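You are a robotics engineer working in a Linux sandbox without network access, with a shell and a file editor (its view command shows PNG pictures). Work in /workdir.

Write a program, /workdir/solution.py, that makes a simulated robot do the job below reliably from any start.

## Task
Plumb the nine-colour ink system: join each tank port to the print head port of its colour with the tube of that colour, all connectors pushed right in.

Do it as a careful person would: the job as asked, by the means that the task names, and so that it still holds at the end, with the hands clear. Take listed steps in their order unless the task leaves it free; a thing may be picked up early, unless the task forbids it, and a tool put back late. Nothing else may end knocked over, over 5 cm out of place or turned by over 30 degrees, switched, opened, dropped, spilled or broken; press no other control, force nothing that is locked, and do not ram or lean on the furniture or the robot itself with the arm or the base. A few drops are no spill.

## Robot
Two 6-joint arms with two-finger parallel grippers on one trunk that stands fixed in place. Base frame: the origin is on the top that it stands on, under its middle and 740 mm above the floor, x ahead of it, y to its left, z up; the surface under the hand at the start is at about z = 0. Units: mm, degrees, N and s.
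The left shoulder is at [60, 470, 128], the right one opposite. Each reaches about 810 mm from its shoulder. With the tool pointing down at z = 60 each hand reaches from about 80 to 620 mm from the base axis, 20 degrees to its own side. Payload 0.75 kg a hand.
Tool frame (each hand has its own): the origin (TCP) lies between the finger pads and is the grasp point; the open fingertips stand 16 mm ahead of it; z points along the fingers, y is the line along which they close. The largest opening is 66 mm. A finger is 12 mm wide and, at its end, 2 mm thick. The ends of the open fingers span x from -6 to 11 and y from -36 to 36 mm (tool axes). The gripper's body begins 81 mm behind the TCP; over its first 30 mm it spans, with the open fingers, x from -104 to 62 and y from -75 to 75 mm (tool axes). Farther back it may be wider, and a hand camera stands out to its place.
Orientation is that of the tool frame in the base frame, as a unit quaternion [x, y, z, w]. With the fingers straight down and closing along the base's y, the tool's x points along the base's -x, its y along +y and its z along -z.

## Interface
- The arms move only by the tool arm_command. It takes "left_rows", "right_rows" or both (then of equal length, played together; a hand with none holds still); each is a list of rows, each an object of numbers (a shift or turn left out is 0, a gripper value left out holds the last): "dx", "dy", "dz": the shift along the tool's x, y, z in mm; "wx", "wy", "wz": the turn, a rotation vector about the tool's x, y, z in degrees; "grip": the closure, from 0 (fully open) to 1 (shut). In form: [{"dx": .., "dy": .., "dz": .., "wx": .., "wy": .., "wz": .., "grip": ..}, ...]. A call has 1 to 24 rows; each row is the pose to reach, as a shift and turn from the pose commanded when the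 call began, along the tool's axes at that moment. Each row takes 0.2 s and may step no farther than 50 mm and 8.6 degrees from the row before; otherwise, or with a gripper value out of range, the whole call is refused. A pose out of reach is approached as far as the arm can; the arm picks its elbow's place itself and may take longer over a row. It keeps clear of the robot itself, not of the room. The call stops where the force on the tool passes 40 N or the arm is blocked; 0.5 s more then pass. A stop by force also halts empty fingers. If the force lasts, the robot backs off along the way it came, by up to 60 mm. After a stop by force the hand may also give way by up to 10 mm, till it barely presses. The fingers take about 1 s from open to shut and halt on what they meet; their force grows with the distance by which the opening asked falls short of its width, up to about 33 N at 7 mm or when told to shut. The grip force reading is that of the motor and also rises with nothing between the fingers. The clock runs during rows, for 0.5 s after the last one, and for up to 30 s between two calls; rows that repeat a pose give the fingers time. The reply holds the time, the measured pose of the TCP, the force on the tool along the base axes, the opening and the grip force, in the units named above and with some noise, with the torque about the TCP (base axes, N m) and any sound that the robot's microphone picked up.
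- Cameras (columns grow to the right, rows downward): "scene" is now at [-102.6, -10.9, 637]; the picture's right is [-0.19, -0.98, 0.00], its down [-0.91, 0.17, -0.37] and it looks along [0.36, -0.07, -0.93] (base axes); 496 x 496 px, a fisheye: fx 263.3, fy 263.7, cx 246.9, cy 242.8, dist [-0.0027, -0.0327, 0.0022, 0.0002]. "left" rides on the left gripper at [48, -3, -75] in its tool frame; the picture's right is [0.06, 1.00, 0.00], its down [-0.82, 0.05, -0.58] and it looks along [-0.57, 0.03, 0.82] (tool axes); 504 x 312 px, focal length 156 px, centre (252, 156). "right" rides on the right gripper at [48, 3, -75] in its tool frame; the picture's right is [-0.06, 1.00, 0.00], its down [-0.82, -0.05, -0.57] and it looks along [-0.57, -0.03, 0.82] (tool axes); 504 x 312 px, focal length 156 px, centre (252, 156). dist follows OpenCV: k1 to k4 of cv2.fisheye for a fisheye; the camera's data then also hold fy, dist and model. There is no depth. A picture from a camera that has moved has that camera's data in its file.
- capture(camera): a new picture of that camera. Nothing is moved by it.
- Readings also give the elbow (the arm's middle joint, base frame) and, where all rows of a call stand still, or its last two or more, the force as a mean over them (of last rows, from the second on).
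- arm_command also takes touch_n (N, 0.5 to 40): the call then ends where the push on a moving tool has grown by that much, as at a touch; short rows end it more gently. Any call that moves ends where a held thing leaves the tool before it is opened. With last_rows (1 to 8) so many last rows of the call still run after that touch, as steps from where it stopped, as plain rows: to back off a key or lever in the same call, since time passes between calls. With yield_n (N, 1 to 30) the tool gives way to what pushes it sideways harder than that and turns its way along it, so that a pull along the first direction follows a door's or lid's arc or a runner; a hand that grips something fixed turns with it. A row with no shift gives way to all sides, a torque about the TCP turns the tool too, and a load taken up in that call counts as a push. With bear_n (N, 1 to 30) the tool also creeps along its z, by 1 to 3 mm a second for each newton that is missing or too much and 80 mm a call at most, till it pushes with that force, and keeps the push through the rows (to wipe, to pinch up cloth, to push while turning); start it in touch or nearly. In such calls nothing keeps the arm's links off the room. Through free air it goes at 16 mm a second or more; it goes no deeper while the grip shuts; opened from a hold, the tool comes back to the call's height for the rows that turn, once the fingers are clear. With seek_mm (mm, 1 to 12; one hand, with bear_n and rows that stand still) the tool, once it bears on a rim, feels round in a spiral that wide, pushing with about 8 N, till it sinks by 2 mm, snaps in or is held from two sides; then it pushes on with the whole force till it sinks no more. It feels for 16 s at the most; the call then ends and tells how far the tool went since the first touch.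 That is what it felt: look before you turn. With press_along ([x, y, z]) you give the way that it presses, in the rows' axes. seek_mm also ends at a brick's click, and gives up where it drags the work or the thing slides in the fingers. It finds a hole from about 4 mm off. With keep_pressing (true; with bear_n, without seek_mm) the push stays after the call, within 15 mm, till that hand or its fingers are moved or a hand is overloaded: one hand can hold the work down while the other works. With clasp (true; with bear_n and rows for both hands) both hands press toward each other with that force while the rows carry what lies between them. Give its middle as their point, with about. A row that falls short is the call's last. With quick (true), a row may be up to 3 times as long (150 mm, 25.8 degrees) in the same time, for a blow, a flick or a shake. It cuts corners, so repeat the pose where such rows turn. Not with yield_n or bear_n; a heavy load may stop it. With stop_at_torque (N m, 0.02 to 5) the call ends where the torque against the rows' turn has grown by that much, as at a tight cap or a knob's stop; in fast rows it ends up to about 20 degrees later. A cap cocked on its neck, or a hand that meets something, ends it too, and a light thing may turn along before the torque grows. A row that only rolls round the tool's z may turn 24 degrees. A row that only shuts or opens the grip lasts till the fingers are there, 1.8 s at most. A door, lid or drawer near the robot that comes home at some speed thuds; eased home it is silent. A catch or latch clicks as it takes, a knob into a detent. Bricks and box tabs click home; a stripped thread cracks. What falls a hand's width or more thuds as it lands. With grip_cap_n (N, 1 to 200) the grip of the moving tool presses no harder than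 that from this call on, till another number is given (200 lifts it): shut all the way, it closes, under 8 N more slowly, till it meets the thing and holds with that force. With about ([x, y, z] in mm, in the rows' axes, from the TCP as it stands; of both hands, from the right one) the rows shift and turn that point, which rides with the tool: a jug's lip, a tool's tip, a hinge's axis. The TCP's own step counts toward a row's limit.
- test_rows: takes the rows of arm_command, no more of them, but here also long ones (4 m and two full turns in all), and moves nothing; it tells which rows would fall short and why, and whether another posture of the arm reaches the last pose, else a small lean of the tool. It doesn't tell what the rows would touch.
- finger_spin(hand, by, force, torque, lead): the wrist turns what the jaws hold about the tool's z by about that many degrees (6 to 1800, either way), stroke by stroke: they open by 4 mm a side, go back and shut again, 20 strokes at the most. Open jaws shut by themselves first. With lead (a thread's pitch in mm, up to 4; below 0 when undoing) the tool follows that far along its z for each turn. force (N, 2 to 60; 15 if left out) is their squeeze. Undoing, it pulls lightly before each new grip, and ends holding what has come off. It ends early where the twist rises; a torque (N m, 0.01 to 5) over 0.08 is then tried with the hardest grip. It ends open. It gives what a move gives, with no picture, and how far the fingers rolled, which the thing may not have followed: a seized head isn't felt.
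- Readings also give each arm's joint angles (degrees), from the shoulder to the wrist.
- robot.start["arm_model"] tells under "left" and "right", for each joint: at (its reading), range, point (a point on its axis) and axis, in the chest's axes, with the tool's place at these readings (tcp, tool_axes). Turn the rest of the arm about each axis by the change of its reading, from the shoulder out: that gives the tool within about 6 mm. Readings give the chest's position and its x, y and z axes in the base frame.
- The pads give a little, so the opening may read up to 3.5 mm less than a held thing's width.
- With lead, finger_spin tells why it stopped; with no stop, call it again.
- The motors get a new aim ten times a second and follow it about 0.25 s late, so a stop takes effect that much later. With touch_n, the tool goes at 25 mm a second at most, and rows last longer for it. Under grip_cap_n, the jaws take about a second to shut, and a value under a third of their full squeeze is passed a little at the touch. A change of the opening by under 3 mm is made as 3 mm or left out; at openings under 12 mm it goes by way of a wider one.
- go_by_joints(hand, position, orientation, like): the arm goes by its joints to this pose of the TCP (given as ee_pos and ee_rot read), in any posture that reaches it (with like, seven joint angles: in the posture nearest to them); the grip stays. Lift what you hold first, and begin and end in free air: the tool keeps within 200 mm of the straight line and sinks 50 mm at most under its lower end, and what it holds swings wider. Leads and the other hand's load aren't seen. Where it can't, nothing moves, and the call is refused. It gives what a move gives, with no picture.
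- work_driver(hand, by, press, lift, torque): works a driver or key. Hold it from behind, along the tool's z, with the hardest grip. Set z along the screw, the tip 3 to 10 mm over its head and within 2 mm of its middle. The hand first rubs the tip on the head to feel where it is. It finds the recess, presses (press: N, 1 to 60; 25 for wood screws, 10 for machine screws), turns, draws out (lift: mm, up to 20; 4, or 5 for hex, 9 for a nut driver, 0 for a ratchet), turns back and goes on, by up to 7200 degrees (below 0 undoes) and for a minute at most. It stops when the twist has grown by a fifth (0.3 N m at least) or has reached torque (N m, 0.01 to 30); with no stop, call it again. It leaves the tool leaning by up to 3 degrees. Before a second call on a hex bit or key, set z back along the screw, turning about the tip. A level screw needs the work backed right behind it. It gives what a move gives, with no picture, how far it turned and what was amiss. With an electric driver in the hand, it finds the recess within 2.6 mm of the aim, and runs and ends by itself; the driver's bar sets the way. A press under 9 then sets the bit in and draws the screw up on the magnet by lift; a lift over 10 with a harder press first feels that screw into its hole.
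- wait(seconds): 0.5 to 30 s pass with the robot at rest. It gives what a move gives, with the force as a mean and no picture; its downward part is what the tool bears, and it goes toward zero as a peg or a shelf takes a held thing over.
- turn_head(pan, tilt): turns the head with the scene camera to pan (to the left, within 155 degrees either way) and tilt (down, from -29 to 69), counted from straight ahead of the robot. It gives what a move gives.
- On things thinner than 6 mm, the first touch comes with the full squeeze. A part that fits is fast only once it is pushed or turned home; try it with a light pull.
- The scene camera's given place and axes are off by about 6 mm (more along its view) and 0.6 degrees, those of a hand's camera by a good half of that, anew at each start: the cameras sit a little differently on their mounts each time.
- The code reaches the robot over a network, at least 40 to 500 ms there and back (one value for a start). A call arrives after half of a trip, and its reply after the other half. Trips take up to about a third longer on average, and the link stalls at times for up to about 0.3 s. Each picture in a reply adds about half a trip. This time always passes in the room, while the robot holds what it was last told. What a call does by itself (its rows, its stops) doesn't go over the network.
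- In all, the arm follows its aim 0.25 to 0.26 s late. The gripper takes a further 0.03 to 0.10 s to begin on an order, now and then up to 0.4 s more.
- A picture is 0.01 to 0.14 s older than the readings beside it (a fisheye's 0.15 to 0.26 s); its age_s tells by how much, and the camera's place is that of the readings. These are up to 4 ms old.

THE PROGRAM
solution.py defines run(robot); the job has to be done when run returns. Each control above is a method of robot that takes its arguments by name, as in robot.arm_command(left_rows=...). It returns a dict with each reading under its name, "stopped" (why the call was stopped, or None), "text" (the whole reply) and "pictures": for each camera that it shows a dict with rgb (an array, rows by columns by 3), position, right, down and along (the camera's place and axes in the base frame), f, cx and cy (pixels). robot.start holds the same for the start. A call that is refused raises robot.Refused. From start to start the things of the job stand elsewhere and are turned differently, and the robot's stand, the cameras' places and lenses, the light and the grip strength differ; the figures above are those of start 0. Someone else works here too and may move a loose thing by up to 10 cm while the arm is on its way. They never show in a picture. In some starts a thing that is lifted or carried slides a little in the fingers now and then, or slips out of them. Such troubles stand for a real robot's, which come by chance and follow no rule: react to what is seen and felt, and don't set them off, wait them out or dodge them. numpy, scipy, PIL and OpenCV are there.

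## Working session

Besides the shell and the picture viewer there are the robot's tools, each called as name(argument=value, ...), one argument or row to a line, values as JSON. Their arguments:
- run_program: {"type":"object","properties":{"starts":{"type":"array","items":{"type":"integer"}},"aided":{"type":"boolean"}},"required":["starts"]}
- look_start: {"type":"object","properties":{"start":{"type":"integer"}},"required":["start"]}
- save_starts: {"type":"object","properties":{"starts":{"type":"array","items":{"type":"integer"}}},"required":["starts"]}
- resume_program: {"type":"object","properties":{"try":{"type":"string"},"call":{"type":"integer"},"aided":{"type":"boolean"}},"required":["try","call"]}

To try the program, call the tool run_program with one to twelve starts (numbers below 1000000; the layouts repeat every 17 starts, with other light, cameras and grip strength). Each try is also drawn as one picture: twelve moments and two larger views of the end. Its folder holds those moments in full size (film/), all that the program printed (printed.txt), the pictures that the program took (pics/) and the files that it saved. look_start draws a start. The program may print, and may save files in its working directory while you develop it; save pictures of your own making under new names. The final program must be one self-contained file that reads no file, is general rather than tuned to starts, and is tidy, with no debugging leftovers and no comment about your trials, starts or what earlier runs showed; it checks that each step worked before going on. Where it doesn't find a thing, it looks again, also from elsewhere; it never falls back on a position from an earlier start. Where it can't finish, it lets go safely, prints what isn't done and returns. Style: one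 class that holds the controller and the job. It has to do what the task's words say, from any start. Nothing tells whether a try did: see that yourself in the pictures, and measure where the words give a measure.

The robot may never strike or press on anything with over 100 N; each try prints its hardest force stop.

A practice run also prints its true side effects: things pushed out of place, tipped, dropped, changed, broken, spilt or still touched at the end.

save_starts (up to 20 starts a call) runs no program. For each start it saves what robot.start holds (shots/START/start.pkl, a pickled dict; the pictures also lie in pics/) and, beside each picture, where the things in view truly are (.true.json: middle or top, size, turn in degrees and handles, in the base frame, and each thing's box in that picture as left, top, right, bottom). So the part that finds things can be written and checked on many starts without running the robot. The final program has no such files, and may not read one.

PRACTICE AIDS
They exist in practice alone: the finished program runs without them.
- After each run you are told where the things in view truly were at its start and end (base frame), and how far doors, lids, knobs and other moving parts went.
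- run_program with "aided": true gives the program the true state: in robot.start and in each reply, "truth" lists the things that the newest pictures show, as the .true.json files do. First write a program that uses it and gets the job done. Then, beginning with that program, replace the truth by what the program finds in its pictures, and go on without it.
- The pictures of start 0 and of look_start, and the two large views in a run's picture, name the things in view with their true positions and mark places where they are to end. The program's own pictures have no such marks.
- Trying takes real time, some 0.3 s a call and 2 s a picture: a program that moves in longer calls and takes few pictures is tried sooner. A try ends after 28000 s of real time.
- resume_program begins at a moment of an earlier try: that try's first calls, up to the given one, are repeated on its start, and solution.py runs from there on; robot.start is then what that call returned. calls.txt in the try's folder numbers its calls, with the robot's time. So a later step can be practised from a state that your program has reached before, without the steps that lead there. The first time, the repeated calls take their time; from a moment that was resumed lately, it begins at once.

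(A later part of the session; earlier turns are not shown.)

```bash
cd /workdir/dev; cp -r src src_029; cat src/00_head.py src/10_kin.py src/20_move.py
```

```text
"""Plumbs a nine-colour ink system: every tube joins the tank and print head ports of its colour.

Lengths are in mm and forces in N. Poses are (position, rotation matrix) in the base frame.
"""
from contextlib import suppress
from itertools import islice
from types import SimpleNamespace

import cv2
import numpy as np
from scipy.optimize import least_squares, linear_sum_assignment
from scipy.spatial.transform import Rotation

# Colours as they look once the light blue table has been balanced to TABLE.
INKS = dict(black=(.16, .16, .18), grey=(.62, .62, .64), blue=(.14, .35, .85),
            teal=(.15, .72, .68), red=(.85, .15, .22), pink=(1, .6, .78),
            yellow=(1, .88, .15), orange=(1, .5, .15), green=(.2, .65, .22))
NAMES = list(INKS)
RGB = np.array(list(INKS.values()))
TABLE = np.array([.84, 1, 1.14])
CONTRAST = np.log(1.05 / (RGB + .05))  # of a white panel against the colour patch round a port

# For black and grey: the lightness against the table at which doubt begins, and is complete.
BLACK, GREY = NAMES.index('black'), NAMES.index('grey')
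SHADES = {BLACK: (.45, .8), GREY: (.8, .45)}
FAINT, CLEAR = .5, .9  # scores at which a connector is worth a look, and is believed

PORT_HEIGHT = 40
TUBE = 585      # length of a tube, between the middles of its connectors
RADIUS = 6.5    # of a connector's body, which runs from 18 behind its middle to 7 ahead of it
TIP = 18        # from a connector's middle to the tip of its pin
TILT = 22       # degrees, at which the fingers' front edges stand upright
OPENING = 24    # of the fingers while the hand looks past them
SNUG = 17       # opening at which they just clear a connector
UP = np.array([0, 0, 1.])

# Of the joints from the shoulder out, in N mm per radian.
STIFFNESS = np.array([140, 400, 350, 55, 125, 15]) * 1000

# Outline of an open fingertip in the tool's x and y, 16 mm ahead of the TCP.
FINGERTIP = np.array([[-11.5, 39.1], [-0.8, 33.3], [9.2, 33.4], [5.9, 44]])

# Spread of an arm's unknowns: six joint offsets and four sags (degrees), camera turn (degrees),
# tool shift, shoulder height, and the shift and turn of the panel that the arm serves.
ARM_SPREAD = np.array([.7, 1, 1, 2, 2, 4, .5, .5, .5, .5, .4, .4, .4, 2, 2, 2, 3, 15, 15, 2])


def turn(vector):
    """Rotation matrix of a rotation vector in radians."""
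    return cv2.Rodrigues(np.asarray(vector, float))[0]


def turn_of(matrix):
    """Rotation vector of a rotation matrix, in radians."""
    skew = (matrix - matrix.T)[[2, 0, 1], [1, 2, 0]] / 2
    sine = np.linalg.norm(skew)
    return skew * (np.arctan2(sine, (np.trace(matrix) - 1) / 2) / sine if sine > 1e-12 else 1)


def yawed(degrees):
    return turn(UP * np.radians(degrees))


def posture(yaw, tilt, lean=0):
    """Fingers down, facing yaw, tips tilted forward and the hand leaning to its right."""
    return Rotation.from_euler('ZXY', [yaw, lean, -tilt], degrees=True).as_matrix() * [-1, 1, -1]


def chroma(colour):
    return colour / (colour.sum(-1, keepdims=True) + 1e-6)


def sample(image, pixels):
    """Values of an image at an array of (column, row) pairs, with a last axis of channels."""
    grid = pixels.reshape(-1, pixels.shape[-2], 2).astype(np.float32)
    values = cv2.remap(image, grid, None, cv2.INTER_LINEAR, borderMode=cv2.BORDER_REPLICATE)
    return values.reshape(*pixels.shape[:-1], -1)


def project(view, points, pose=None):
    """Pixels at which a view shows points; pose replaces the view's own camera pose."""
    place, axes = pose or view.pose
    rays = (points - place) @ axes
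    if view.fisheye is None:
        return rays[..., :2] / np.maximum(rays[..., 2:], 1e-3) * view.focus + view.centre
    radius = np.linalg.norm(rays[..., :2], axis=-1, keepdims=True) + 1e-9
    angle = np.arctan2(radius, rays[..., 2:])
    angle = angle * np.polyval([*view.fisheye[::-1], 1], angle ** 2)
    return rays[..., :2] * angle / radius * view.focus + view.centre


def ramp(value, low, high):
    return np.clip((value - low) / (high - low), 0, 1)


def grid(*axes):
    """Every combination of the given coordinates, as rows."""
    return np.stack(np.meshgrid(*axes, indexing='ij'), -1).reshape(-1, len(axes))


def mismatch(step, contrast):
    """How unlike a patch's contrast a step in the logarithm of the colour is."""
    return 4 * ((step - contrast) ** 2).sum(-1) / (contrast ** 2).sum(-1)


def raised(pose, by):
    return pose[0] + UP * by, pose[1]


def heard(reply, sound):
    return any(line.startswith('heard') and sound in line for line in reply['text'].splitlines())


def wrapped(degrees):
    return (degrees + 180) % 360 - 180


def lying(x, y, yaw, pitch=0):
    """A connector or a piece of tube on the table, with the way in which it points."""
    axes = yawed(yaw) @ turn([0, -np.radians(pitch), 0])
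    height = (np.array([[18, RADIUS], [-7, RADIUS], [-TIP, 2.3]]) @ axes[2, ::2]).max()
    return SimpleNamespace(place=np.array([x, y, height]), yaw=wrapped(yaw), pitch=pitch,
                           ahead=axes[:, 0], aside=axes[:, 1], score=0, awkwardness=None)


class Setback(Exception):
    """A step did not work out and has to be tried afresh."""


class InkPlumber:
    """Controls both arms and their cameras, and does the job with them."""

    def __init__(self, robot):
        self.robot = robot
        self.random = np.random.default_rng(0)
        self.pops, self.troubles = [], {}
        self.arms = [self.describe_arm('left', 1, 'tank'), self.describe_arm('right', -1, 'print head')]
        self.left, self.right = self.arms

    def other(self, arm):
        return self.right if arm is self.left else self.left

    # ---------------------------------------------------------------- kinematics

    def describe_arm(self, name, side, serves):
        start = self.robot.start
        model, picture = start['arm_model'][name], start['pictures'][name]
        chest = np.array(start['chest position'])
        joints = [i for i, (low, high) in enumerate(model['range']) if high > low]
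        axes = np.array(model['axis'])[joints]
        arm = SimpleNamespace(
            name=name, side=side, serves=serves, joints=joints, zero=np.radians(model['at'])[joints],
            limits=np.radians(model['range'])[joints].T,
            points=np.array(model['point'])[joints] + chest,
            axes=axes / np.linalg.norm(axes, axis=1, keepdims=True),
            home=(model['tcp'] + chest, Rotation.from_matrix(model['tool_axes']).as_matrix().T),
            errors=np.zeros(len(ARM_SPREAD)), sightings={}, panel=None, known={}, plugged=set(),
            held=None, snapped=False, overview=None, table=[],
            way=np.zeros(6), trim=np.zeros(3), anchored=False)
        arm.limits[0, 2] = np.radians(13)  # the elbow is straight just short of this
        self.take_readings(arm, start)
        arm.plan = arm.neutral = arm.q
        place, axes = arm.aim = self.chain(arm, arm.q)[:2]
        camera = np.array([picture['right'], picture['down'], picture['along']]).T
        arm.mount = arm.given_mount = (axes.T @ (picture['position'] - place),
                                       Rotation.from_matrix(axes.T @ camera).as_matrix())
        return arm

    def take_readings(self, arm, reply):
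        read = lambda key: np.array(reply[f'{arm.name}_{key}'])
        pose = read('ee_pos'), Rotation.from_quat(read('ee_rot')).as_matrix()
        rough = np.radians(read('joint angles'))[arm.joints]
        arm.q = self.solve(arm, pose, rough, self.chain)[0]
        arm.force, arm.width, arm.squeeze = read('wrist_force'), float(read('grip_width')), read('grasp_force')

    def listen(self, arm, reply):
        """Notes if a connector is heard to snap in, and where the hand was if one comes loose."""
        arm.snapped |= heard(reply, 'snap')
        if heard(reply, 'pop'):
            self.pops.append(self.tool(arm)[0])

    @staticmethod
    def chain(arm, q):
        """Nominal tool pose and Jacobian for joint readings q."""
        axes, shift = np.eye(3), np.zeros(3)
        lines, points = np.empty((2, 6, 3))
        for i, (axis, point, angle) in enumerate(zip(arm.axes, arm.points, q - arm.zero)):
            lines[i], points[i] = axes @ axis, axes @ point + shift
            axes = axes @ turn(axis * angle)
            shift = points[i] - axes @ point
        place = axes @ arm.home[0] + shift
        levers = place - points
        moments = lines[:, [1, 2, 0]] * levers[:, [2, 0, 1]] - lines[:, [2, 0, 1]] * levers[:, [1, 2, 0]]
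        return place, axes @ arm.home[1], np.vstack([moments.T, lines.T])

    def true_chain(self, arm, q, errors=None):
        """Tool pose and Jacobian with the arm's joint offsets and sag allowed for."""
        errors = arm.errors if errors is None else errors
        lever = self.chain(arm, q)[2][2]
        load = np.array([(lever[1] - lever[4]) / 400, (lever[2] - lever[4]) / 300,
                         lever[3] / 200, lever[4] / 200])
        offsets = errors[:6].copy()
        offsets[1:5] += load * errors[6:10]
        place, axes, jacobian = self.chain(arm, q + np.radians(offsets))
        return place + axes @ errors[13:16] + UP * errors[16], axes, jacobian

    def solve(self, arm, pose, q, chain=None):
        """Joint readings near q that give a tool pose, and by how far they miss it."""
        weights = np.array([1, 1, 1, 200, 200, 200])
        for _ in range(40):
            place, axes, jacobian = (chain or self.true_chain)(arm, q)
            miss = np.r_[pose[0] - place, turn_of(pose[1] @ axes.T)] * weights
            if np.linalg.norm(miss) < .01:
                break
            jacobian = jacobian * weights[:, None]
            jacobian *= np.where(miss @ jacobian < 0, q > arm.limits[0], q < arm.limits[1])
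            step = np.linalg.solve(jacobian.T @ jacobian + (4 + miss @ miss / 5) * np.eye(6), miss @ jacobian)
            q = np.clip(q + step * min(1, .3 / np.abs(step).max()), *arm.limits)
        return q, np.linalg.norm(miss)

    def tool(self, arm):
        return self.true_chain(arm, arm.q)[:2]

    def camera(self, arm, q, errors=None):
        errors = arm.errors if errors is None else errors
        place, axes, _ = self.true_chain(arm, q, errors)
        return place + axes @ arm.mount[0], axes @ turn(np.radians(errors[10:13])) @ arm.mount[1]

    def reaches(self, arm, pose):
        """Whether a pose can be taken with room to spare in every joint."""
        q, miss = self.solve(arm, pose, arm.neutral)
        room = np.degrees(np.minimum(q - arm.limits[0], arm.limits[1] - q))
        return miss < .5 and (room > [5, 5, 14, 5, 4, 4]).all()

    def clears_robot(self, arm, pose):
        """Whether the hand keeps clear of the robot's own body at a pose and a little beyond it."""
        nearest = min((arm.points[0] - pose[0]) * [1, 1, 0], -pose[0] * [1, 1, 0], key=np.linalg.norm)
        if np.linalg.norm(nearest) > 240:
            return True
        beyond = pose[0] + 4 * nearest / np.linalg.norm(nearest) - 7 * UP, pose[1]
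        poses = [(np.array([300, 100 + 300 * arm.side, 250]), posture(0, 0)),
                 self.chain(arm, self.solve(arm, beyond, arm.neutral)[0])[:2]]
        return 'row 2' not in self.robot.test_rows(**{arm.name + '_rows': self.rows(arm, poses)})['text']

    # ---------------------------------------------------------------- motion

    def lag(self, arm, q, way):
        """How far the command has to lead joints that move in the directions way."""
        place, axes, jacobian = self.chain(arm, q)
        reach = np.linalg.norm((place - 200 * axes[:, 2] - arm.points[0])[:2]) / 400
        weight = np.array([0, -1.2 * reach, -.35, jacobian[2, 3] / 600, jacobian[2, 4] / 600, 0])
        friction = np.array([.13, .55 * reach + .47, .41, .1, .17, .12])
        return np.radians(weight + friction * way)

    @staticmethod
    def between(start, end, step, angle):
        """Poses along the straight way to end, at most step mm and angle degrees apart."""
        shift, spin = end[0] - start[0], turn_of(end[1] @ start[1].T)
        count = int(max(np.linalg.norm(shift) / step, np.degrees(np.linalg.norm(spin)) / angle)) + 1
        return [(start[0] + shift * t, turn(spin * t) @ start[1])
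                for t in np.arange(1, count + 1) / count]

    @staticmethod
    def rows(arm, poses, grip=None):
        """Nominal poses as shifts and turns from the pose that was commanded last."""
        place, axes = arm.aim
        rows = []
        for pose in poses:
            values = np.r_[axes.T @ (pose[0] - place), np.degrees(turn_of(axes.T @ pose[1]))]
            rows.append(dict(zip(('dx', 'dy', 'dz', 'wx', 'wy', 'wz'), values.tolist())))
            if grip is not None:
                rows[-1]['grip'] = float(np.clip(1 - grip / 65.5, 0, 1))
        return rows

    def command(self, arm, poses, grip=None):
        try:
            reply = self.robot.arm_command(**{arm.name + '_rows': self.rows(arm, poses, grip)})
        except self.robot.Refused as refusal:
            arm.plan, arm.anchored = arm.q, False
            raise Setback('a move was refused') from refusal
        self.take_readings(arm, reply)
        self.listen(arm, reply)
        arm.aim = poses[-1]
        arm.anchored &= 'out of reach' not in reply['text']
        if reply['stopped']:
            for each in self.arms:  # a stop resets the command of both
                self.take_readings(each, reply)
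                each.plan, each.way, each.anchored = each.q, np.zeros(6), False
                each.aim = self.chain(each, each.q + self.lag(each, each.q, each.way))[:2]
            if arm.held and 'left the tool' in reply['text']:
                raise Setback('it slipped out of the fingers')
        return reply

    def play(self, arm, aims, grip=None, hold=2):
        """Commands a series of joint angles, and holds the last so that the arm settles."""
        poses = [arm.aim]
        for aim in aims:
            poses += self.between(poses[-1], self.chain(arm, aim)[:2], 49, 8.4)
        poses += poses[-1:] * hold
        for first in range(1, len(poses), 24):
            reply = self.command(arm, poses[first:first + 24], grip)
            if reply['stopped']:
                break
        return reply

    def move(self, arm, *poses, grip=None, hold=2):
        """Moves the tool through true poses, leading each joint by its friction and weight."""
        q, way, pose, aims = arm.plan, arm.way, self.true_chain(arm, arm.plan)[:2], []
        for goal in poses:
            for pose in self.between(pose, (goal[0] + arm.trim, goal[1]), 38, 7.2):
                target, miss = self.solve(arm, pose, q)
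                if miss > 60:
                    raise Setback('a pose is out of reach')
                way = np.where(np.abs(target - q) > np.radians(.02), np.sign(target - q), way)
                q = target
                aims.append(q + self.lag(arm, q, way))
        arm.plan, arm.way = q, way
        return self.play(arm, aims, grip, hold)

    def glide(self, arm, *poses, gain=.6, grip=None):
        """A step of a straight approach. What it misses by is returned, and made up for next time."""
        self.move(arm, *poses, grip=grip)
        miss = poses[-1][0] - self.tool(arm)[0]
        arm.trim = np.clip(arm.trim + gain * miss, -4, 4)
        return miss

    def travel(self, arm, pose, *further, grip=None):
        """Goes to a pose by a way that passes high over the tubes."""
        arm.trim = np.zeros(3)
        high = lambda end: raised(end, max(0, 95 - end[0][2]))
        if not arm.anchored:
            if self.tool(arm)[0][2] < 85:
                self.move(arm, high(self.tool(arm)))
            self.anchor(arm, arm.q)
        route = [high(self.true_chain(arm, arm.plan)[:2]), high(pose)]
        if any(map(self.hits_panel, self.between(*route, 20, 10)[:-1])):
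            route[1:1] = [(place - [50, 0, 0], axes) for place, axes in route]
        goal = self.solve(arm, pose, arm.neutral)[0]
        if abs((goal - arm.plan) @ [-1, 0, 0, 0, 0, 1]) > 2.6:  # the short way round may end at the wrist's stop
            half = len(route) // 2
            route.insert(half, ((route[half - 1][0] + route[half][0]) / 2,
                                self.chain(arm, (goal + arm.plan) / 2)[1]))
        if self.move(arm, *route, pose, *further, grip=grip)['stopped']:
            raise Setback('the hand met something on its way')

    def anchor(self, arm, q):
        """Commands joint angles outright, since after a stop the last command is only roughly known."""
        pose, like = self.chain(arm, q + self.lag(arm, q, np.zeros(6)))[:2], np.zeros(7)
        like[arm.joints] = np.degrees(q)
        with suppress(self.robot.Refused):
            reply = self.robot.go_by_joints(hand=arm.name, position=pose[0].tolist(), like=like.tolist(),
                                            orientation=Rotation.from_matrix(pose[1]).as_quat().tolist())
            self.take_readings(arm, reply)
            self.listen(arm, reply)
            arm.aim, arm.plan, arm.way, arm.anchored = pose, arm.q, np.zeros(6), not reply['stopped']

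    def push(self, arm, pose, force):
        """Holds the tool at a pose and winds up the soft joints so that it exerts a force."""
        arm.plan = self.solve(arm, pose, arm.plan)[0]
        windup = force @ self.chain(arm, arm.plan)[2][:3] / STIFFNESS
        return self.play(arm, [arm.plan + self.lag(arm, arm.plan, arm.way) + windup], hold=3)

    def relax(self, arm):
        """Lets the arm rest where it is, pressing on nothing."""
        arm.plan, arm.way = arm.q, np.zeros(6)
        self.play(arm, [arm.q + self.lag(arm, arm.q, arm.way)], hold=0)

    def set_grip(self, arm, width):
        if self.command(arm, [arm.aim], width)['stopped']:  # a stop halts the fingers, too
            self.command(arm, [arm.aim], width)
```

```bash
cd /workdir/dev; cat src/30_panel.py
```

```text
    # ---------------------------------------------------------------- panels and calibration

    def look(self, arm=None):
        """A new picture from an arm's camera, or from the head."""
        name = arm.name if arm else 'scene'
        reply = self.robot.capture(camera=name)
        self.listen(arm or self.left, reply)
        picture = reply['pictures'][name]
        given = (np.array(picture['position']),
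                 np.array([picture['right'], picture['down'], picture['along']]).T)
        if arm:
            axes = given[1] @ arm.given_mount[1].T
            arm.q = self.solve(arm, (given[0] - axes @ arm.given_mount[0], axes), arm.q, self.chain)[0]
        return SimpleNamespace(
            image=picture['rgb'].astype(np.float32), arm=arm, q=arm and arm.q, width=arm and arm.width,
            pose=self.camera(arm, arm.q) if arm else given, fisheye=picture.get('dist'),
            focus=np.array([picture['f'], picture.get('fy', picture['f'])], np.float32),
            centre=np.array([picture['cx'], picture['cy']], np.float32))

    def find_panels(self, view):
        """Finds the tanks' and the print head's row of ports, and the order of their colours."""
        xs, ys = np.arange(150, 750, 2.), np.arange(-550, 700, 2.)
        x, y = np.meshgrid(xs, ys, indexing='ij')
        level = lambda z: sample(view.image, project(view, np.dstack([x, y, 0 * x + z])))
        balance = TABLE / np.median(level(0)[:150, 175:500].reshape(-1, 3), 0)
        like = lambda image, colour, spread: np.exp(
            -((chroma(image) - chroma(np.array(colour))) ** 2).sum(-1) / spread ** 2)
        floor, foot, ports, roof = (level(z) * balance for z in (0, 19, 43, 66))
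        floor, roof = np.roll(floor, 4, 0), np.roll(roof, -5, 0)
        shade = np.clip(1.5 * (1 - roof.mean(-1) / (foot.mean(-1) + .05)), 0, 1)
        frame = like(foot, (1, 1, 1), .05) + like(floor, TABLE, .03) + shade * like(roof, (1, 1, 1), .08)
        pale = np.log(cv2.blur(ports, (1, 9)).min(-1) + .05)
        ports = cv2.blur(ports, (7, 9))
        tone = ports.mean(-1) / (cv2.blur(foot, (5, 3)).mean(-1) + .02)
        inks = np.dstack([like(ports, RGB[0], .1) * np.exp(-((tone - .25) / .25) ** 2),
                          like(ports, RGB[1], .035) * np.exp(-((tone - .8) / .3) ** 2),
                          *(like(ports, colour, .15) for colour in RGB[2:])]).astype(np.float32)
        unclaimed, panels = np.ones(x.shape), []
        inner = lambda image, by: image[40 + by[0]:by[0] - 40, 90 + by[1]:by[1] - 90]
        for pitch in (38, 30):
            found = []
            for yaw in range(-24, 25, 2):
                steps = np.outer(4.5 - np.arange(19) / 2, yawed(yaw)[:2, 1]) * pitch / 2
                steps = np.rint(steps).astype(int)
                score = np.max([inner(inks, step) for step in steps[1::2]], 0).sum(-1)
                for before, step, after in zip(steps[::2], steps[1::2], steps[2::2]):
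                    gaps = np.minimum(inner(pale, before), inner(pale, after)) - inner(pale, step)
                    score = score + inner(frame, step) / 2 + 2 * np.clip(gaps, -.3, .3)
                score *= inner(unclaimed, (0, 0))
                i, j = np.unravel_index(score.argmax(), score.shape)
                found.append((score[i, j], xs[i + 40], ys[j + 90], yaw))
            score, *place, yaw = max(found)
            unclaimed[np.hypot(x - place[0], y - place[1]) < 250] = 0
            spots = np.array([[[0, (4 - i) * pitch + u, 43 + v] for u in (-5, 0, 5) for v in (-6, 0, 6)]
                              for i in range(9)]) @ yawed(yaw).T + [*place, 0]
            seen = sample(view.image, project(view, spots)).mean(1) * balance
            tones = np.log(seen.mean(1) / seen.mean())[:, None] - np.log(RGB.mean(1) / RGB.mean())
            cost = ((chroma(seen)[:, None] - chroma(RGB)) ** 2).sum(-1) + .01 * tones ** 2
            panels.append(SimpleNamespace(pitch=pitch, guess=np.array([*place, yaw]),
                                          score=score, order=linear_sum_assignment(cost)[1].tolist()))
        return panels

    @staticmethod
    def panel_pose(arm, errors=None):
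        """Middle of the foot of the arm's panel; its x points into the ports."""
        x, y, yaw = arm.panel.guess + (arm.errors if errors is None else errors)[17:20]
        return np.array([x, y, 0]), yawed(yaw)

    def port(self, arm, ink):
        place, axes = self.panel_pose(arm)
        across = (4 - arm.panel.order.index(ink)) * arm.panel.pitch
        return place + axes @ [0, across, PORT_HEIGHT], axes

    def camera_at_panel(self, arm, q, errors=None):
        (place, axes), (origin, frame) = self.camera(arm, q, errors), self.panel_pose(arm, errors)
        return frame.T @ (place - origin), frame.T @ axes

    @staticmethod
    def patch_edges(panel, slots):
        """For places in a panel's row: points on the edges of the colour patch, and their normals."""
        points = np.r_[grid([0], [-13, 13], np.linspace(30, 61, 6)),
                       grid([0], np.linspace(-9.5, 9.5, 4), [27, 64.2])]
        normals = np.r_[grid([0], [-1, 1], [0] * 6), grid([0], [0] * 4, [-1, 1])]
        points = points + np.outer(4 - slots, [0, panel.pitch, 0])[:, None]
        return np.float32(np.broadcast_arrays(points, normals))

    @staticmethod
    def in_picture(view, points, pose, margin):
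        """Whether points lie before the camera and at most margin pixels outside its picture."""
        half = np.array(view.image.shape[1::-1]) / 2
        inside = (np.abs(project(view, points, pose) - half) < half + margin).all(-1)
        return inside & ((points - pose[0]) @ pose[1][:, 2] > 30)

    def fit_panel(self, view, spread):
        """Camera pose in the panel's frame from the patch edges, searched within spread."""
        place, axes = start = self.camera_at_panel(view.arm, view.q)
        pivot = place + 100 * axes[:, 2]
        points, normals = self.patch_edges(view.arm.panel, np.arange(9)).reshape(2, -1, 3)
        contrast = np.repeat(CONTRAST[view.arm.panel.order], len(points) // 9, 0).astype(np.float32)
        keep = self.in_picture(view, points, start, 40) & (np.linalg.norm(points - place, axis=1) < 330)
        points, normals, contrast = points[keep], normals[keep], contrast[keep]
        if len(points) < 20:
            return None

        def shifted(change):
            spin = Rotation.from_rotvec(np.radians(change[..., 3:])).as_matrix()
            return spin @ (place - pivot) + pivot + change[..., :3], spin @ axes

        logs = np.log(cv2.GaussianBlur(view.image, (0, 0), .7) + 6)
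        change, scatter = np.zeros(6), np.diag(spread ** 2)
        for depth in (5, 5, 4, 4, 3, 3, 2.5, 2, 2, 1.5, 1.5):
            trials = self.random.multivariate_normal(change, scatter, 600)
            places, frames = shifted(trials)
            poses = places[:, None].astype(np.float32), frames.astype(np.float32)
            outer, inner = (sample(logs, project(view, points + offset * normals, poses))
                            for offset in (min(depth, 2), -depth))
            score = np.exp(-mismatch(outer - inner, contrast)).sum(1) - ((trials / spread) ** 2).sum(1) / 2
            best = trials[np.argsort(-score)[:30]]
            change, scatter = best.mean(0), np.cov(best.T) * 1.4 + .03 * np.eye(6)
        across = np.linspace(-2, 2, 17)[:, None]
        for _ in range(4):
            pose = shifted(change)
            cuts = sample(view.image, project(view, points[:, None] + across * normals[:, None], pose))
            inner, outer = cuts[:, :3].mean(1), cuts[:, -3:].mean(1)
            rise = (outer - inner) / (((outer - inner) ** 2).sum(-1, keepdims=True) + 1e-6)
            offset = 2.125 - ((cuts - inner[:, None]) * rise[:, None]).sum((1, 2)) / 4
            pixels = project(view, points, pose)
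            good = ((mismatch(np.log((outer + 6) / (inner + 6)), contrast) < 1.3) & (np.abs(offset) < 1.3)
                    & self.in_picture(view, points, pose, -4))
            if good.sum() < 12:
                return None
            seen = project(view, points + offset[:, None] * normals, pose)[good]
            along = (project(view, points + np.cross(normals, [1, 0, 0]), pose) - pixels)[good]
            normal = along[:, ::-1] * [1, -1] / np.linalg.norm(along, axis=1, keepdims=True)
            gaps = lambda trial: ((project(view, points[good], shifted(trial)) - seen) * normal).sum(1)
            gap = gaps(change)
            slopes = np.array([gaps(change + nudge) - gap for nudge in .01 * np.eye(6)]) / .01
            weighted = slopes / (1 + (gap / .5) ** 2) / .4 ** 2
            information = weighted @ slopes.T
            change = change - np.linalg.solve(information + np.diag(spread ** -2),
                                              weighted @ gap + change / spread ** 2)
        doubt = np.linalg.inv(information + 1e-4 * np.eye(6)) + np.diag([.3] * 3 + [.1] * 3) ** 2
        return SimpleNamespace(q=view.q, pose=shifted(change), pivot=pivot + change[:3], change=change,
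                               weight=np.linalg.cholesky(np.linalg.inv(doubt)).T, support=good.sum())

    def sight_panel(self, view, label, spread, tries=1):
        """Adds a view of the panel to the arm's calibration, in place of one of the same label."""
        arm = view.arm
        fits = [self.fit_panel(view, np.repeat(spread, 3).astype(float)) for _ in range(tries)]
        fit = max(filter(None, fits), key=lambda fit: fit.support, default=None)
        if fit is None or fit.support < 25:
            return False
        arm.sightings[label] = fit

        def misfit(errors):
            terms = [errors / ARM_SPREAD]
            for seen in arm.sightings.values():
                place, axes = self.camera_at_panel(arm, seen.q, errors)
                spin = axes @ seen.pose[1].T
                shift = place + spin @ (seen.pivot - seen.pose[0]) - seen.pivot
                term = seen.weight @ np.r_[shift, np.degrees(turn_of(spin))]
                terms.append(term / (1 + term @ term / 100) ** .25)
            return np.concatenate(terms)

        arm.errors = least_squares(misfit, arm.errors, x_scale=ARM_SPREAD, method='lm', max_nfev=90).x
        view.pose = self.camera(arm, view.q)
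        return True

    def fit_fingertips(self, arm, views):
        """Corrects the camera's place on the hand by the outline of the open fingertips."""
        bright = np.sort([view.image.mean(-1) for view in views], 0)[-2]
        bright = np.log(cv2.GaussianBlur(bright, (0, 0), .8) + 10)
        points, normals = [], []
        for start, end in zip(FINGERTIP, FINGERTIP[1:]):
            normal = (end - start)[::-1] * [1, -1] / np.linalg.norm(end - start)
            for side in (-1, 1):
                points += [[*((start + (end - start) * t) * [1, side]), 16] for t in np.linspace(.1, .9, 8)]
                normals += [[*(normal * [1, side]), 0]] * 8
        place, axes = arm.mount
        for span in (9, 4, 1.5, .6):
            steps = np.linspace(-span, span, 15)
            places = place + np.stack(np.meshgrid(steps, steps, steps), -1).reshape(-1, 1, 3)
            depth = max(.7, span / 4) * np.array(normals)
            outer, inner = (sample(bright, project(views[0], points + side * depth, (places, axes)))
                            for side in (1, -1))
            place = places[(outer - inner).sum((1, 2)).argmax(), 0]
        arm.mount = place, axes

    def confirm_row(self, arm, views):
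        """Reads the ports' colours afresh from close by, also for a row that lies one port farther
        to either side. Takes the best reading, and tells whether it is the one that was assumed."""
        panel, fits, weights = arm.panel, 0, 1
        points, normals = self.patch_edges(panel, np.arange(-1, 10))
        for view in views:
            pose = self.camera_at_panel(arm, view.q)
            logs = np.log(cv2.GaussianBlur(view.image, (0, 0), .7) + 6)
            outer, inner = (project(view, points + offset * normals, pose) for offset in (2, -2.5))
            weight = self.in_picture(view, points, pose, -4) * ((outer - inner) ** 2).sum(-1)
            step = sample(logs, outer) - sample(logs, inner)
            fits += (np.exp(-mismatch(step[:, :, None], CONTRAST) / 2) * weight[..., None]).sum(1)
            weights += weight.sum(1, keepdims=True)
        readings = []
        for shift in (-1, 0, 1):
            row = (fits / weights)[1 - shift:10 - shift]
            slots, inks = linear_sum_assignment(-row)
            readings.append((row[slots, inks].sum(), shift, inks.tolist()))
        self.note('row', [(round(float(r[0]), 2), ''.join(map(str, r[2]))) for r in readings])
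        _, shift, order = max(readings)
        confirmed, panel.order = shift == 0 and order == panel.order, order
        panel.guess[:2] += shift * panel.pitch * self.panel_pose(arm)[1][:2, 1]
        return confirmed

    def calibrate(self, arm):
        """Learns the arm's errors from views of its panel in different postures."""
        side, end = arm.side, 4 * arm.panel.pitch
        self.anchor(arm, self.solve(arm, (self.tool(arm)[0], posture(0, 0)), arm.q)[0])
        arm.neutral = arm.q
        for _ in range(3):
            views, arm.errors, arm.sightings = [], np.zeros(len(ARM_SPREAD)), {}
            arm.mount = arm.given_mount
            for back, across, height, yaw, tilt, lean in (
                    (170, -40, 130, 0, 22, 0), (110, -70, 90, 0, 20, 0), (90, 0, 80, 0, 20, 20),
                    (100, -20, 80, -35, 20, 10), (90, -30, 80, 40, 20, 0), (110, -50, 75, 80, 20, 10),
                    (65, -end, 65, 0, 22, 0), (65, end, 65, 0, 22, 20), (130, 40, 110, 0, 5, 10)):
                origin, frame = self.panel_pose(arm)
                self.move(arm, (origin + frame @ [-back, -side * across, height],
                                frame @ posture(side * yaw, tilt, -side * lean)), grip=66)
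                views.append(self.look(arm))
                spread, tries = ((3, 1.5), 1) if arm.sightings else ((10, 3.5), 4)
                self.sight_panel(views[-1], len(views), spread, tries)
                if len(views) == 6 and len(arm.sightings) < 4:
                    raise Setback('the panel is not where it seemed')
            if self.confirm_row(arm, views):
                self.fit_fingertips(arm, views)
                self.sight_panel(views[-1], len(views), (3, 1.5))
                return
        raise Setback('the colours of the ports cannot be read')
```

```bash
cd /workdir/dev; cat src/40_find.py
```

```text
    # ---------------------------------------------------------------- finding connectors

    def search(self, score, spread, rounds=7):
        """The change near zero that scores best, found by ever narrower random trials."""
        change, scatter = np.zeros(len(spread)), np.diag(np.square(spread))
        for _ in range(rounds):
            trials = self.random.multivariate_normal(change, scatter, 500)
            best = trials[np.argsort(-score(trials))[:30]]
            change, scatter = best.mean(0), np.cov(best.T) * 1.5 + 1e-4 * np.diag(np.square(spread))
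        return change

    @staticmethod
    def clear_of_fingers(view):
        """Mask of the pixels of a hand's picture that look past its fingers."""
        rows, columns = np.indices(view.image.shape[:2])
        place, axes = view.arm.mount
        rays = np.dstack([(np.dstack([columns, rows]) - view.centre) / view.focus, rows * 0 + 1]) @ axes.T
        x, y, _ = np.moveaxis(place + rays * (16 - place[2]) / np.maximum(rays[..., 2:], .01), 2, 0)
        beside = np.abs(y) - view.width / 2
        clear = (x > 11.5 - .32 * beside) | (beside < -1.5)
        clear[[0, -1]] = clear[:, [0, -1]] = False
        return clear

    def classify(self, view):
        """Adds to a view how much each pixel looks like each ink, like a white pin, and like
        anything but bare table."""
        clear = self.clear_of_fingers(view)
        pixels = project(view, grid(np.arange(100, 460, 4.), np.arange(-280, 520, 4.), [0]).reshape(90, -1, 3))
        seen = sample(view.image, pixels)[sample(clear.astype(np.float32), pixels)[..., 0] > .9]
        if len(seen) < 100:
            seen = view.image[clear]
        image = view.image / (np.median(seen[seen.mean(1) >= .5 * np.percentile(seen.mean(1), 80)], 0) + 1e-3)
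        tint = chroma(image + .03)
        u, v = tint[..., 0] - tint[..., 2], (tint[..., 1] - 1 / 3) * 1.55
        hue, strength = np.degrees(np.arctan2(v, u)), np.hypot(u, v)
        near = lambda centre, spread: np.exp(-(wrapped(hue - centre) / spread) ** 2)
        window = lambda size: int(size * view.focus[0] / view.pose[0][2]) | 1
        light = image.mean(-1)
        levels = np.clip(light * 120, 1, 255).astype(np.uint8)
        tone, gleam = (light / (cv2.medianBlur(levels, size) / 120) for size in (41, window(20)))
        levels = np.clip(u * clear * 1000 + 70.5, 0, 200).astype(np.uint8)
        warmth = u - (cv2.medianBlur(levels, window(55)) / 1000 - .07)
        warm = ramp(warmth, .02, .05) * ramp(strength, .16, .11) * ramp(np.abs(v), .05, .025)
        view.inks = (clear[..., None] * np.dstack([
            np.maximum(ramp(tone, .55, .4) * ramp(strength, .2, .14), warm * ramp(tone, 1.05, .8)),
            warm * ramp(tone, .2, .4),
            near(186, 22) * ramp(strength, .05, .15), near(143, 22) * ramp(strength, .05, .14),
            near(-29, 12) * ramp(strength, .18, .3),
            near(-36, 16) * ramp(strength, .05, .11) * ramp(strength, .36, .28),
            near(13, 13) * ramp(strength, .1, .2), near(-9, 11) * ramp(strength, .12, .22),
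            near(84, 30) * ramp(strength, .05, .13), warm * ramp(np.maximum(tone, gleam), 1.05, 1.3)])).astype(np.float32)
        tinted = cv2.GaussianBlur(np.dstack([u, v]), (0, 0), .8)
        tinted = np.maximum(ramp(np.linalg.norm(tinted, axis=-1), .07, .13), ramp(tinted[..., 0], .035, .06))
        view.light = light
        view.taken = np.where(clear, np.maximum(tinted, ramp(tone, .35, .25)), .1).astype(np.float32)
        return view

    @staticmethod
    def on_table(view, image, poses, points, height=RADIUS):
        """Values of an image at points (along, across) of things that lie at poses (x, y, yaw)."""
        poses = np.atleast_2d(poses)
        spots = (poses[:, :2] @ [1, 1j])[:, None] + np.exp(1j * np.radians(poses[:, 2:])) * (points @ [1, 1j])
        return sample(image, project(view, np.dstack([spots.real, spots.imag, height + 0 * spots.real])))

    def may_lie_at(self, view, ink, spots):
        """Whether the loose end that a view's arm has to plug in may lie at spots on the table."""
        arm, x, y = view.arm, spots[..., 0], spots[..., 1]
        other = self.other(arm)
        free = (x > 40) & (x < 560) & (y > -360) & (y < 660)
        free &= (y - 120) * arm.side > (-200 if ink in other.plugged else -20)
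        free &= np.hypot(x - arm.points[0][0], y - arm.points[0][1]) > 80
        for server in self.arms:
            origin, frame = self.panel_pose(server)
            local = (spots - origin) @ frame
            free &= (local[..., 0] < -5) | (np.abs(local[..., 1]) > 4.5 * server.panel.pitch + 25)
        if ink in other.plugged:
            place, axes = self.port(other, ink)
            sight = place - 13 * axes[:, 0] - view.pose[0]
            behind = view.pose[0] + sight * (RADIUS - view.pose[0][2]) / sight[2]
            free &= np.linalg.norm(spots - behind, axis=-1) > 32
            free &= np.linalg.norm(spots - place, axis=-1) < TUBE + 30
        return free

    def doubt(self, view, ink, pose, shade_known):
        """What speaks against a connector of an ink at a pose: another colour or shade, too thin or
        too wide a body, no white pin, no tube behind it, or a place where it cannot be."""
        at = lambda image, points, height=RADIUS: self.on_table(view, image, pose, points, height)[0]
        body = grid(np.linspace(-15, 4, 8), np.linspace(-4.5, 4.5, 7))
        inks = at(view.inks, body)
        share, foreign = inks[:, ink].mean(), inks[:, 2:9].max(1)
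        fan = np.outer(np.exp(1j * np.radians(np.arange(-40, 41, 5))), np.arange(10, 47, 6)).ravel() * -1 - 18
        tube = at(view.inks[..., ink], np.c_[fan.real, fan.imag], 4).reshape(-1, 7).mean(1).max()
        pinless = ramp(at(view.inks[..., -1], grid([10.5, 13.5, 16.5], [0]), 9).mean(), .25, .05)
        doubt = (2 * max(0, inks[:, 2:9].mean(0).max() - share) + .2 * pinless
                 + (not self.may_lie_at(view, ink, lying(*pose).place)))
        if ink not in SHADES:
            return doubt + .4 * ramp(tube, .25, .05)
        flanks = grid([-12, 12], np.linspace(-16, 4, 6))[:, ::-1]
        wide = at(view.inks[..., ink], flanks).reshape(2, -1).mean(1).max()
        facets = at(view.light, body)[foreign <= max(.3, np.median(foreign))]
        shade = np.percentile(facets, 25) / np.median(at(view.light, flanks))
        self.why = (share, foreign.mean(), tube, pinless, wide, shade)
        return (doubt + (not shade_known) * ramp(shade, *SHADES[ink]) + .1 * pinless + .3 * ramp(tube, .25, .05)
                + .4 * ramp(share + foreign.mean(), .7, .4) + .4 * ramp(wide, .3, .8))

    def find_connector(self, view, ink, around, radius, seen=None):
        """The likeliest loose connector of an ink within radius of a spot, with a score that is
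        about 1.4 where its body, pin and tube all show. It is expected to lie as seen before, if it was."""
        lengthwise, pin = np.linspace(-16, 5, 6), grid([10.5, 13.5, 16.5], [0])
        body, tube = grid(lengthwise, [-4.5, 0, 4.5]), grid([-23, -28, -34, -40], [0])
        parts = ((body, 1, 0, RADIUS), (tube, .3, 0, RADIUS), (pin, .3, 1, 9),
                 (grid(lengthwise, [-9.5, 9.5]), -.6, 0, RADIUS), (grid([12, 15], [-5.5, 5.5]), -.3, 0, RADIUS),
                 (grid([-23, -26], [-5.5, 5.5]), -.3, 0, RADIUS), (grid([24, 29, 34], [0]), -.3, 0, RADIUS))
        points = np.concatenate([part[0] for part in parts])
        heights = np.concatenate([np.full(len(part[0]), part[3]) for part in parts])
        weights = np.concatenate([np.tile(np.eye(2)[layer] * weight / len(spots), (len(spots), 1))
                                  for spots, weight, layer, _ in parts])
        maps = cv2.GaussianBlur(view.inks[..., [ink, -1]], (0, 0), .6)
        score = lambda poses: (self.on_table(view, maps, poses, points, heights) * weights).sum((1, 2))
        astray = lambda poses: 0 if seen is None else (
            .45 * (np.abs(wrapped(poses[..., 2] - seen.yaw)) > 40)
            + .4 * ramp(np.abs((poses[..., :2] - seen.place[:2]) @ seen.aside[:2]), 7, 16))
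        steps = np.arange(-radius, radius + 1, 2.)
        spots = (grid(steps, steps, [0]) + [*around[:2], RADIUS]).reshape(len(steps), -1, 3)
        plan = sample(maps, project(view, spots))[..., 0]
        blobs = cv2.GaussianBlur(plan, (0, 0), 2.2) - .7 * cv2.GaussianBlur(plan, (0, 0), 6)
        blobs *= self.may_lie_at(view, ink, spots) & (blobs == cv2.dilate(blobs, np.ones((9, 9))))
        poses = []
        for peak in np.argsort(-blobs, None)[:25]:
            if blobs.flat[peak] > .05:
                trials = grid([-4, 0, 4], [-4, 0, 4], np.arange(-180., 180, 8))
                ahead = np.exp(1j * np.radians(trials[:, 2])) * 5.5
                trials[:, :2] += spots.reshape(-1, 3)[peak, :2] + np.c_[ahead.real, ahead.imag]
                poses.append(trials[(score(trials) - astray(trials)).argmax()])
        found = []
        for pose in sorted(poses, key=lambda pose: -score(pose)[0])[:5]:
            pose = pose + self.search(lambda trials: score(pose + trials), [2, 2, 6], 4)
            found.append(lying(*pose))
            found[-1].score = score(pose)[0] - astray(pose) - self.doubt(view, ink, pose, seen and seen.score > CLEAR)
            found[-1].why = (score(pose)[0], *getattr(self, 'why', []))
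        return max(found, key=lambda connector: connector.score, default=None)

    def fit_outline(self, view, ink, connector):
        """A connector as its outline shows it from close by. A kink in its tube may hold it aslant."""
        corner = np.int32(project(view, connector.place)) - 45
        cut = lambda image: cv2.getRectSubPix(image.astype(np.float32), (91, 91), (corner + 45.).tolist())
        foreign = view.inks[..., [other for other in range(2, 9) if other != ink]].max(-1)
        shown = cut(np.minimum(1 - foreign, self.clear_of_fingers(view)))
        pale, body = (cut(view.inks[..., layers].max(-1)) - .45 * shown for layers in ([GREY, -1], [ink]))
        gains = 2 * pale, body, body  # of the pixels that the pin, the side and the rear face cover
        if ink == GREY:  # nearly as pale as its pin, and its rear face takes on the table's tint
            gains = pale + cut(view.inks[..., -1]) - .3 * shown, body, np.maximum(body, -.2)
        angles = (np.arange(8) + .5) * np.pi / 4
        rims = np.array([[along, radius * np.cos(angle), radius * np.sin(angle)] for along, radius
                         in ((17.5, 2.1), (6.5, 2.1), (6.5, 6.1), (-17, 6.1)) for angle in angles])
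        placed = lambda changes: changes[..., :2] @ [connector.ahead, connector.aside] + connector.place

        def score(changes):
            turns = Rotation.from_euler('ZY', changes[:, 2:] * [1, -1] + [connector.yaw, 0], degrees=True)
            points = rims @ turns.as_matrix().transpose(0, 2, 1) + placed(changes)[:, None]
            points[..., 2] += .8 - points[..., 2].min(1, keepdims=True)
            merit = -.6 * np.abs(changes[:, 3])
            for i, pixels in enumerate(np.int32(16 * (project(view, points) - corner))):
                parts = np.zeros(shown.shape, np.uint8)
                for label, part in enumerate((pixels[:16], pixels[16:], pixels[24:]), 1):
                    cv2.fillConvexPoly(parts, cv2.convexHull(part), label, shift=4)
                merit[i] += sum(gain[parts == label].sum() for label, gain in enumerate(gains, 1))
            return merit

        change = self.search(score, [5, 1.5, 4, 15], 6)
        self.note('outline', change)
        return lying(*placed(change)[:2], connector.yaw + change[2], change[3] * (abs(change[3]) > 7))

    def trace_tube(self, view, ink, connector):
        """Poses (x, y, yaw) every 8 mm back along a connector's tube, and how well it shows at each."""
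        shows = lambda poses: self.on_table(view, colour, poses, grid([0, 4], [0]), 4).mean((1, 2))
        colour = cv2.GaussianBlur(view.inks[..., ink], (0, 0), .8)
        start = connector.place - 18 * connector.ahead
        paths, merit, bends = np.array([[[*start[:2], connector.yaw]]]), np.zeros(1), np.arange(-18, 19, 4.5)
        for _ in range(25):
            bend = np.tile(bends, len(paths))
            paths, merit = np.repeat(paths, len(bends), 0), np.repeat(merit, len(bends))
            yaw = np.radians(paths[:, -1, 2] + bend)
            ends = paths[:, -1] + np.c_[-8 * np.cos(yaw), -8 * np.sin(yaw), bend]
            merit = merit + shows(ends) - (bend / 28) ** 2
            best = np.argsort(-merit)[:400]
            paths, merit = np.concatenate([paths, ends[:, None]], 1)[best], merit[best]
        return paths[0, 1:], shows(paths[0, 1:])

    def look_down(self, arm, spot, height=200):
        """Takes a picture from above a spot, or as near to it as the arm gets."""
        home = np.array([280, 100 + 300 * arm.side, height])
        for share in np.linspace(0, 1, 11):
            pose = (1 - share) * np.r_[spot[:2], height] + share * home, posture(0, 0)
            if self.reaches(arm, pose):
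                break
        self.travel(arm, pose, grip=OPENING)
        return self.classify(self.look(arm))

    def survey(self, arm):
        """Notes where the connectors on the arm's side lie, or are most likely to."""
        arm.known = {ink: lying(300, 100 + 290 * arm.side, 90 * arm.side) for ink in range(9)}
        for x in (400, 270, 140):
            spot = np.array([x, 100 + 290 * arm.side])
            view = self.look_down(arm, spot)
            for ink in range(9):
                seen = self.find_connector(view, ink, spot, 220)
                if seen and seen.score > max(FAINT, arm.known[ink].score):
                    arm.known[ink] = seen
        for ink in range(9):
            if arm.known[ink].score < CLEAR:
                with suppress(Setback):
                    self.locate(arm, ink)

    def crossing(self, view, connector):
        """How clearly something shows on both sides of a connector, as a tube across it does."""
        things = np.maximum(view.taken, view.inks[..., :2].max(-1))
        flanks = grid(np.arange(-36, 23, 2), [-17, -15, -13, -11, 11, 13, 15, 17])
        seen = self.on_table(view, things, [*connector.place[:2], connector.yaw], flanks)
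        return seen.reshape(-1, 2, 4).max(0).mean(1).min()

    def locate(self, arm, ink):
        """Looks for a connector where it was seen last, and then all over the arm's side."""
        spots = [(x, 100 + across * arm.side) for across in (320, 170, 450, 40) for x in (430, 300, 170)]
        last, best = arm.known[ink].place, None
        for spot in [last] + spots:
            view = self.look_down(arm, spot)
            seen = self.find_connector(view, ink, spot, 200)
            if seen and seen.score < CLEAR:
                seen.score -= .15 * ramp(np.linalg.norm(seen.place - last), 60, 250)
            if seen and seen.score > (best.score if best else FAINT):
                best = seen
                best.covered = self.crossing(view, best) + self.overhead(ink, best) / 2 > .6
            if best and best.score > CLEAR:
                break
        if best is None:
            raise Setback('its connector is not to be seen')
        if best.score > arm.known[ink].score or best.score > CLEAR:
            arm.known[ink] = best
        return best
```

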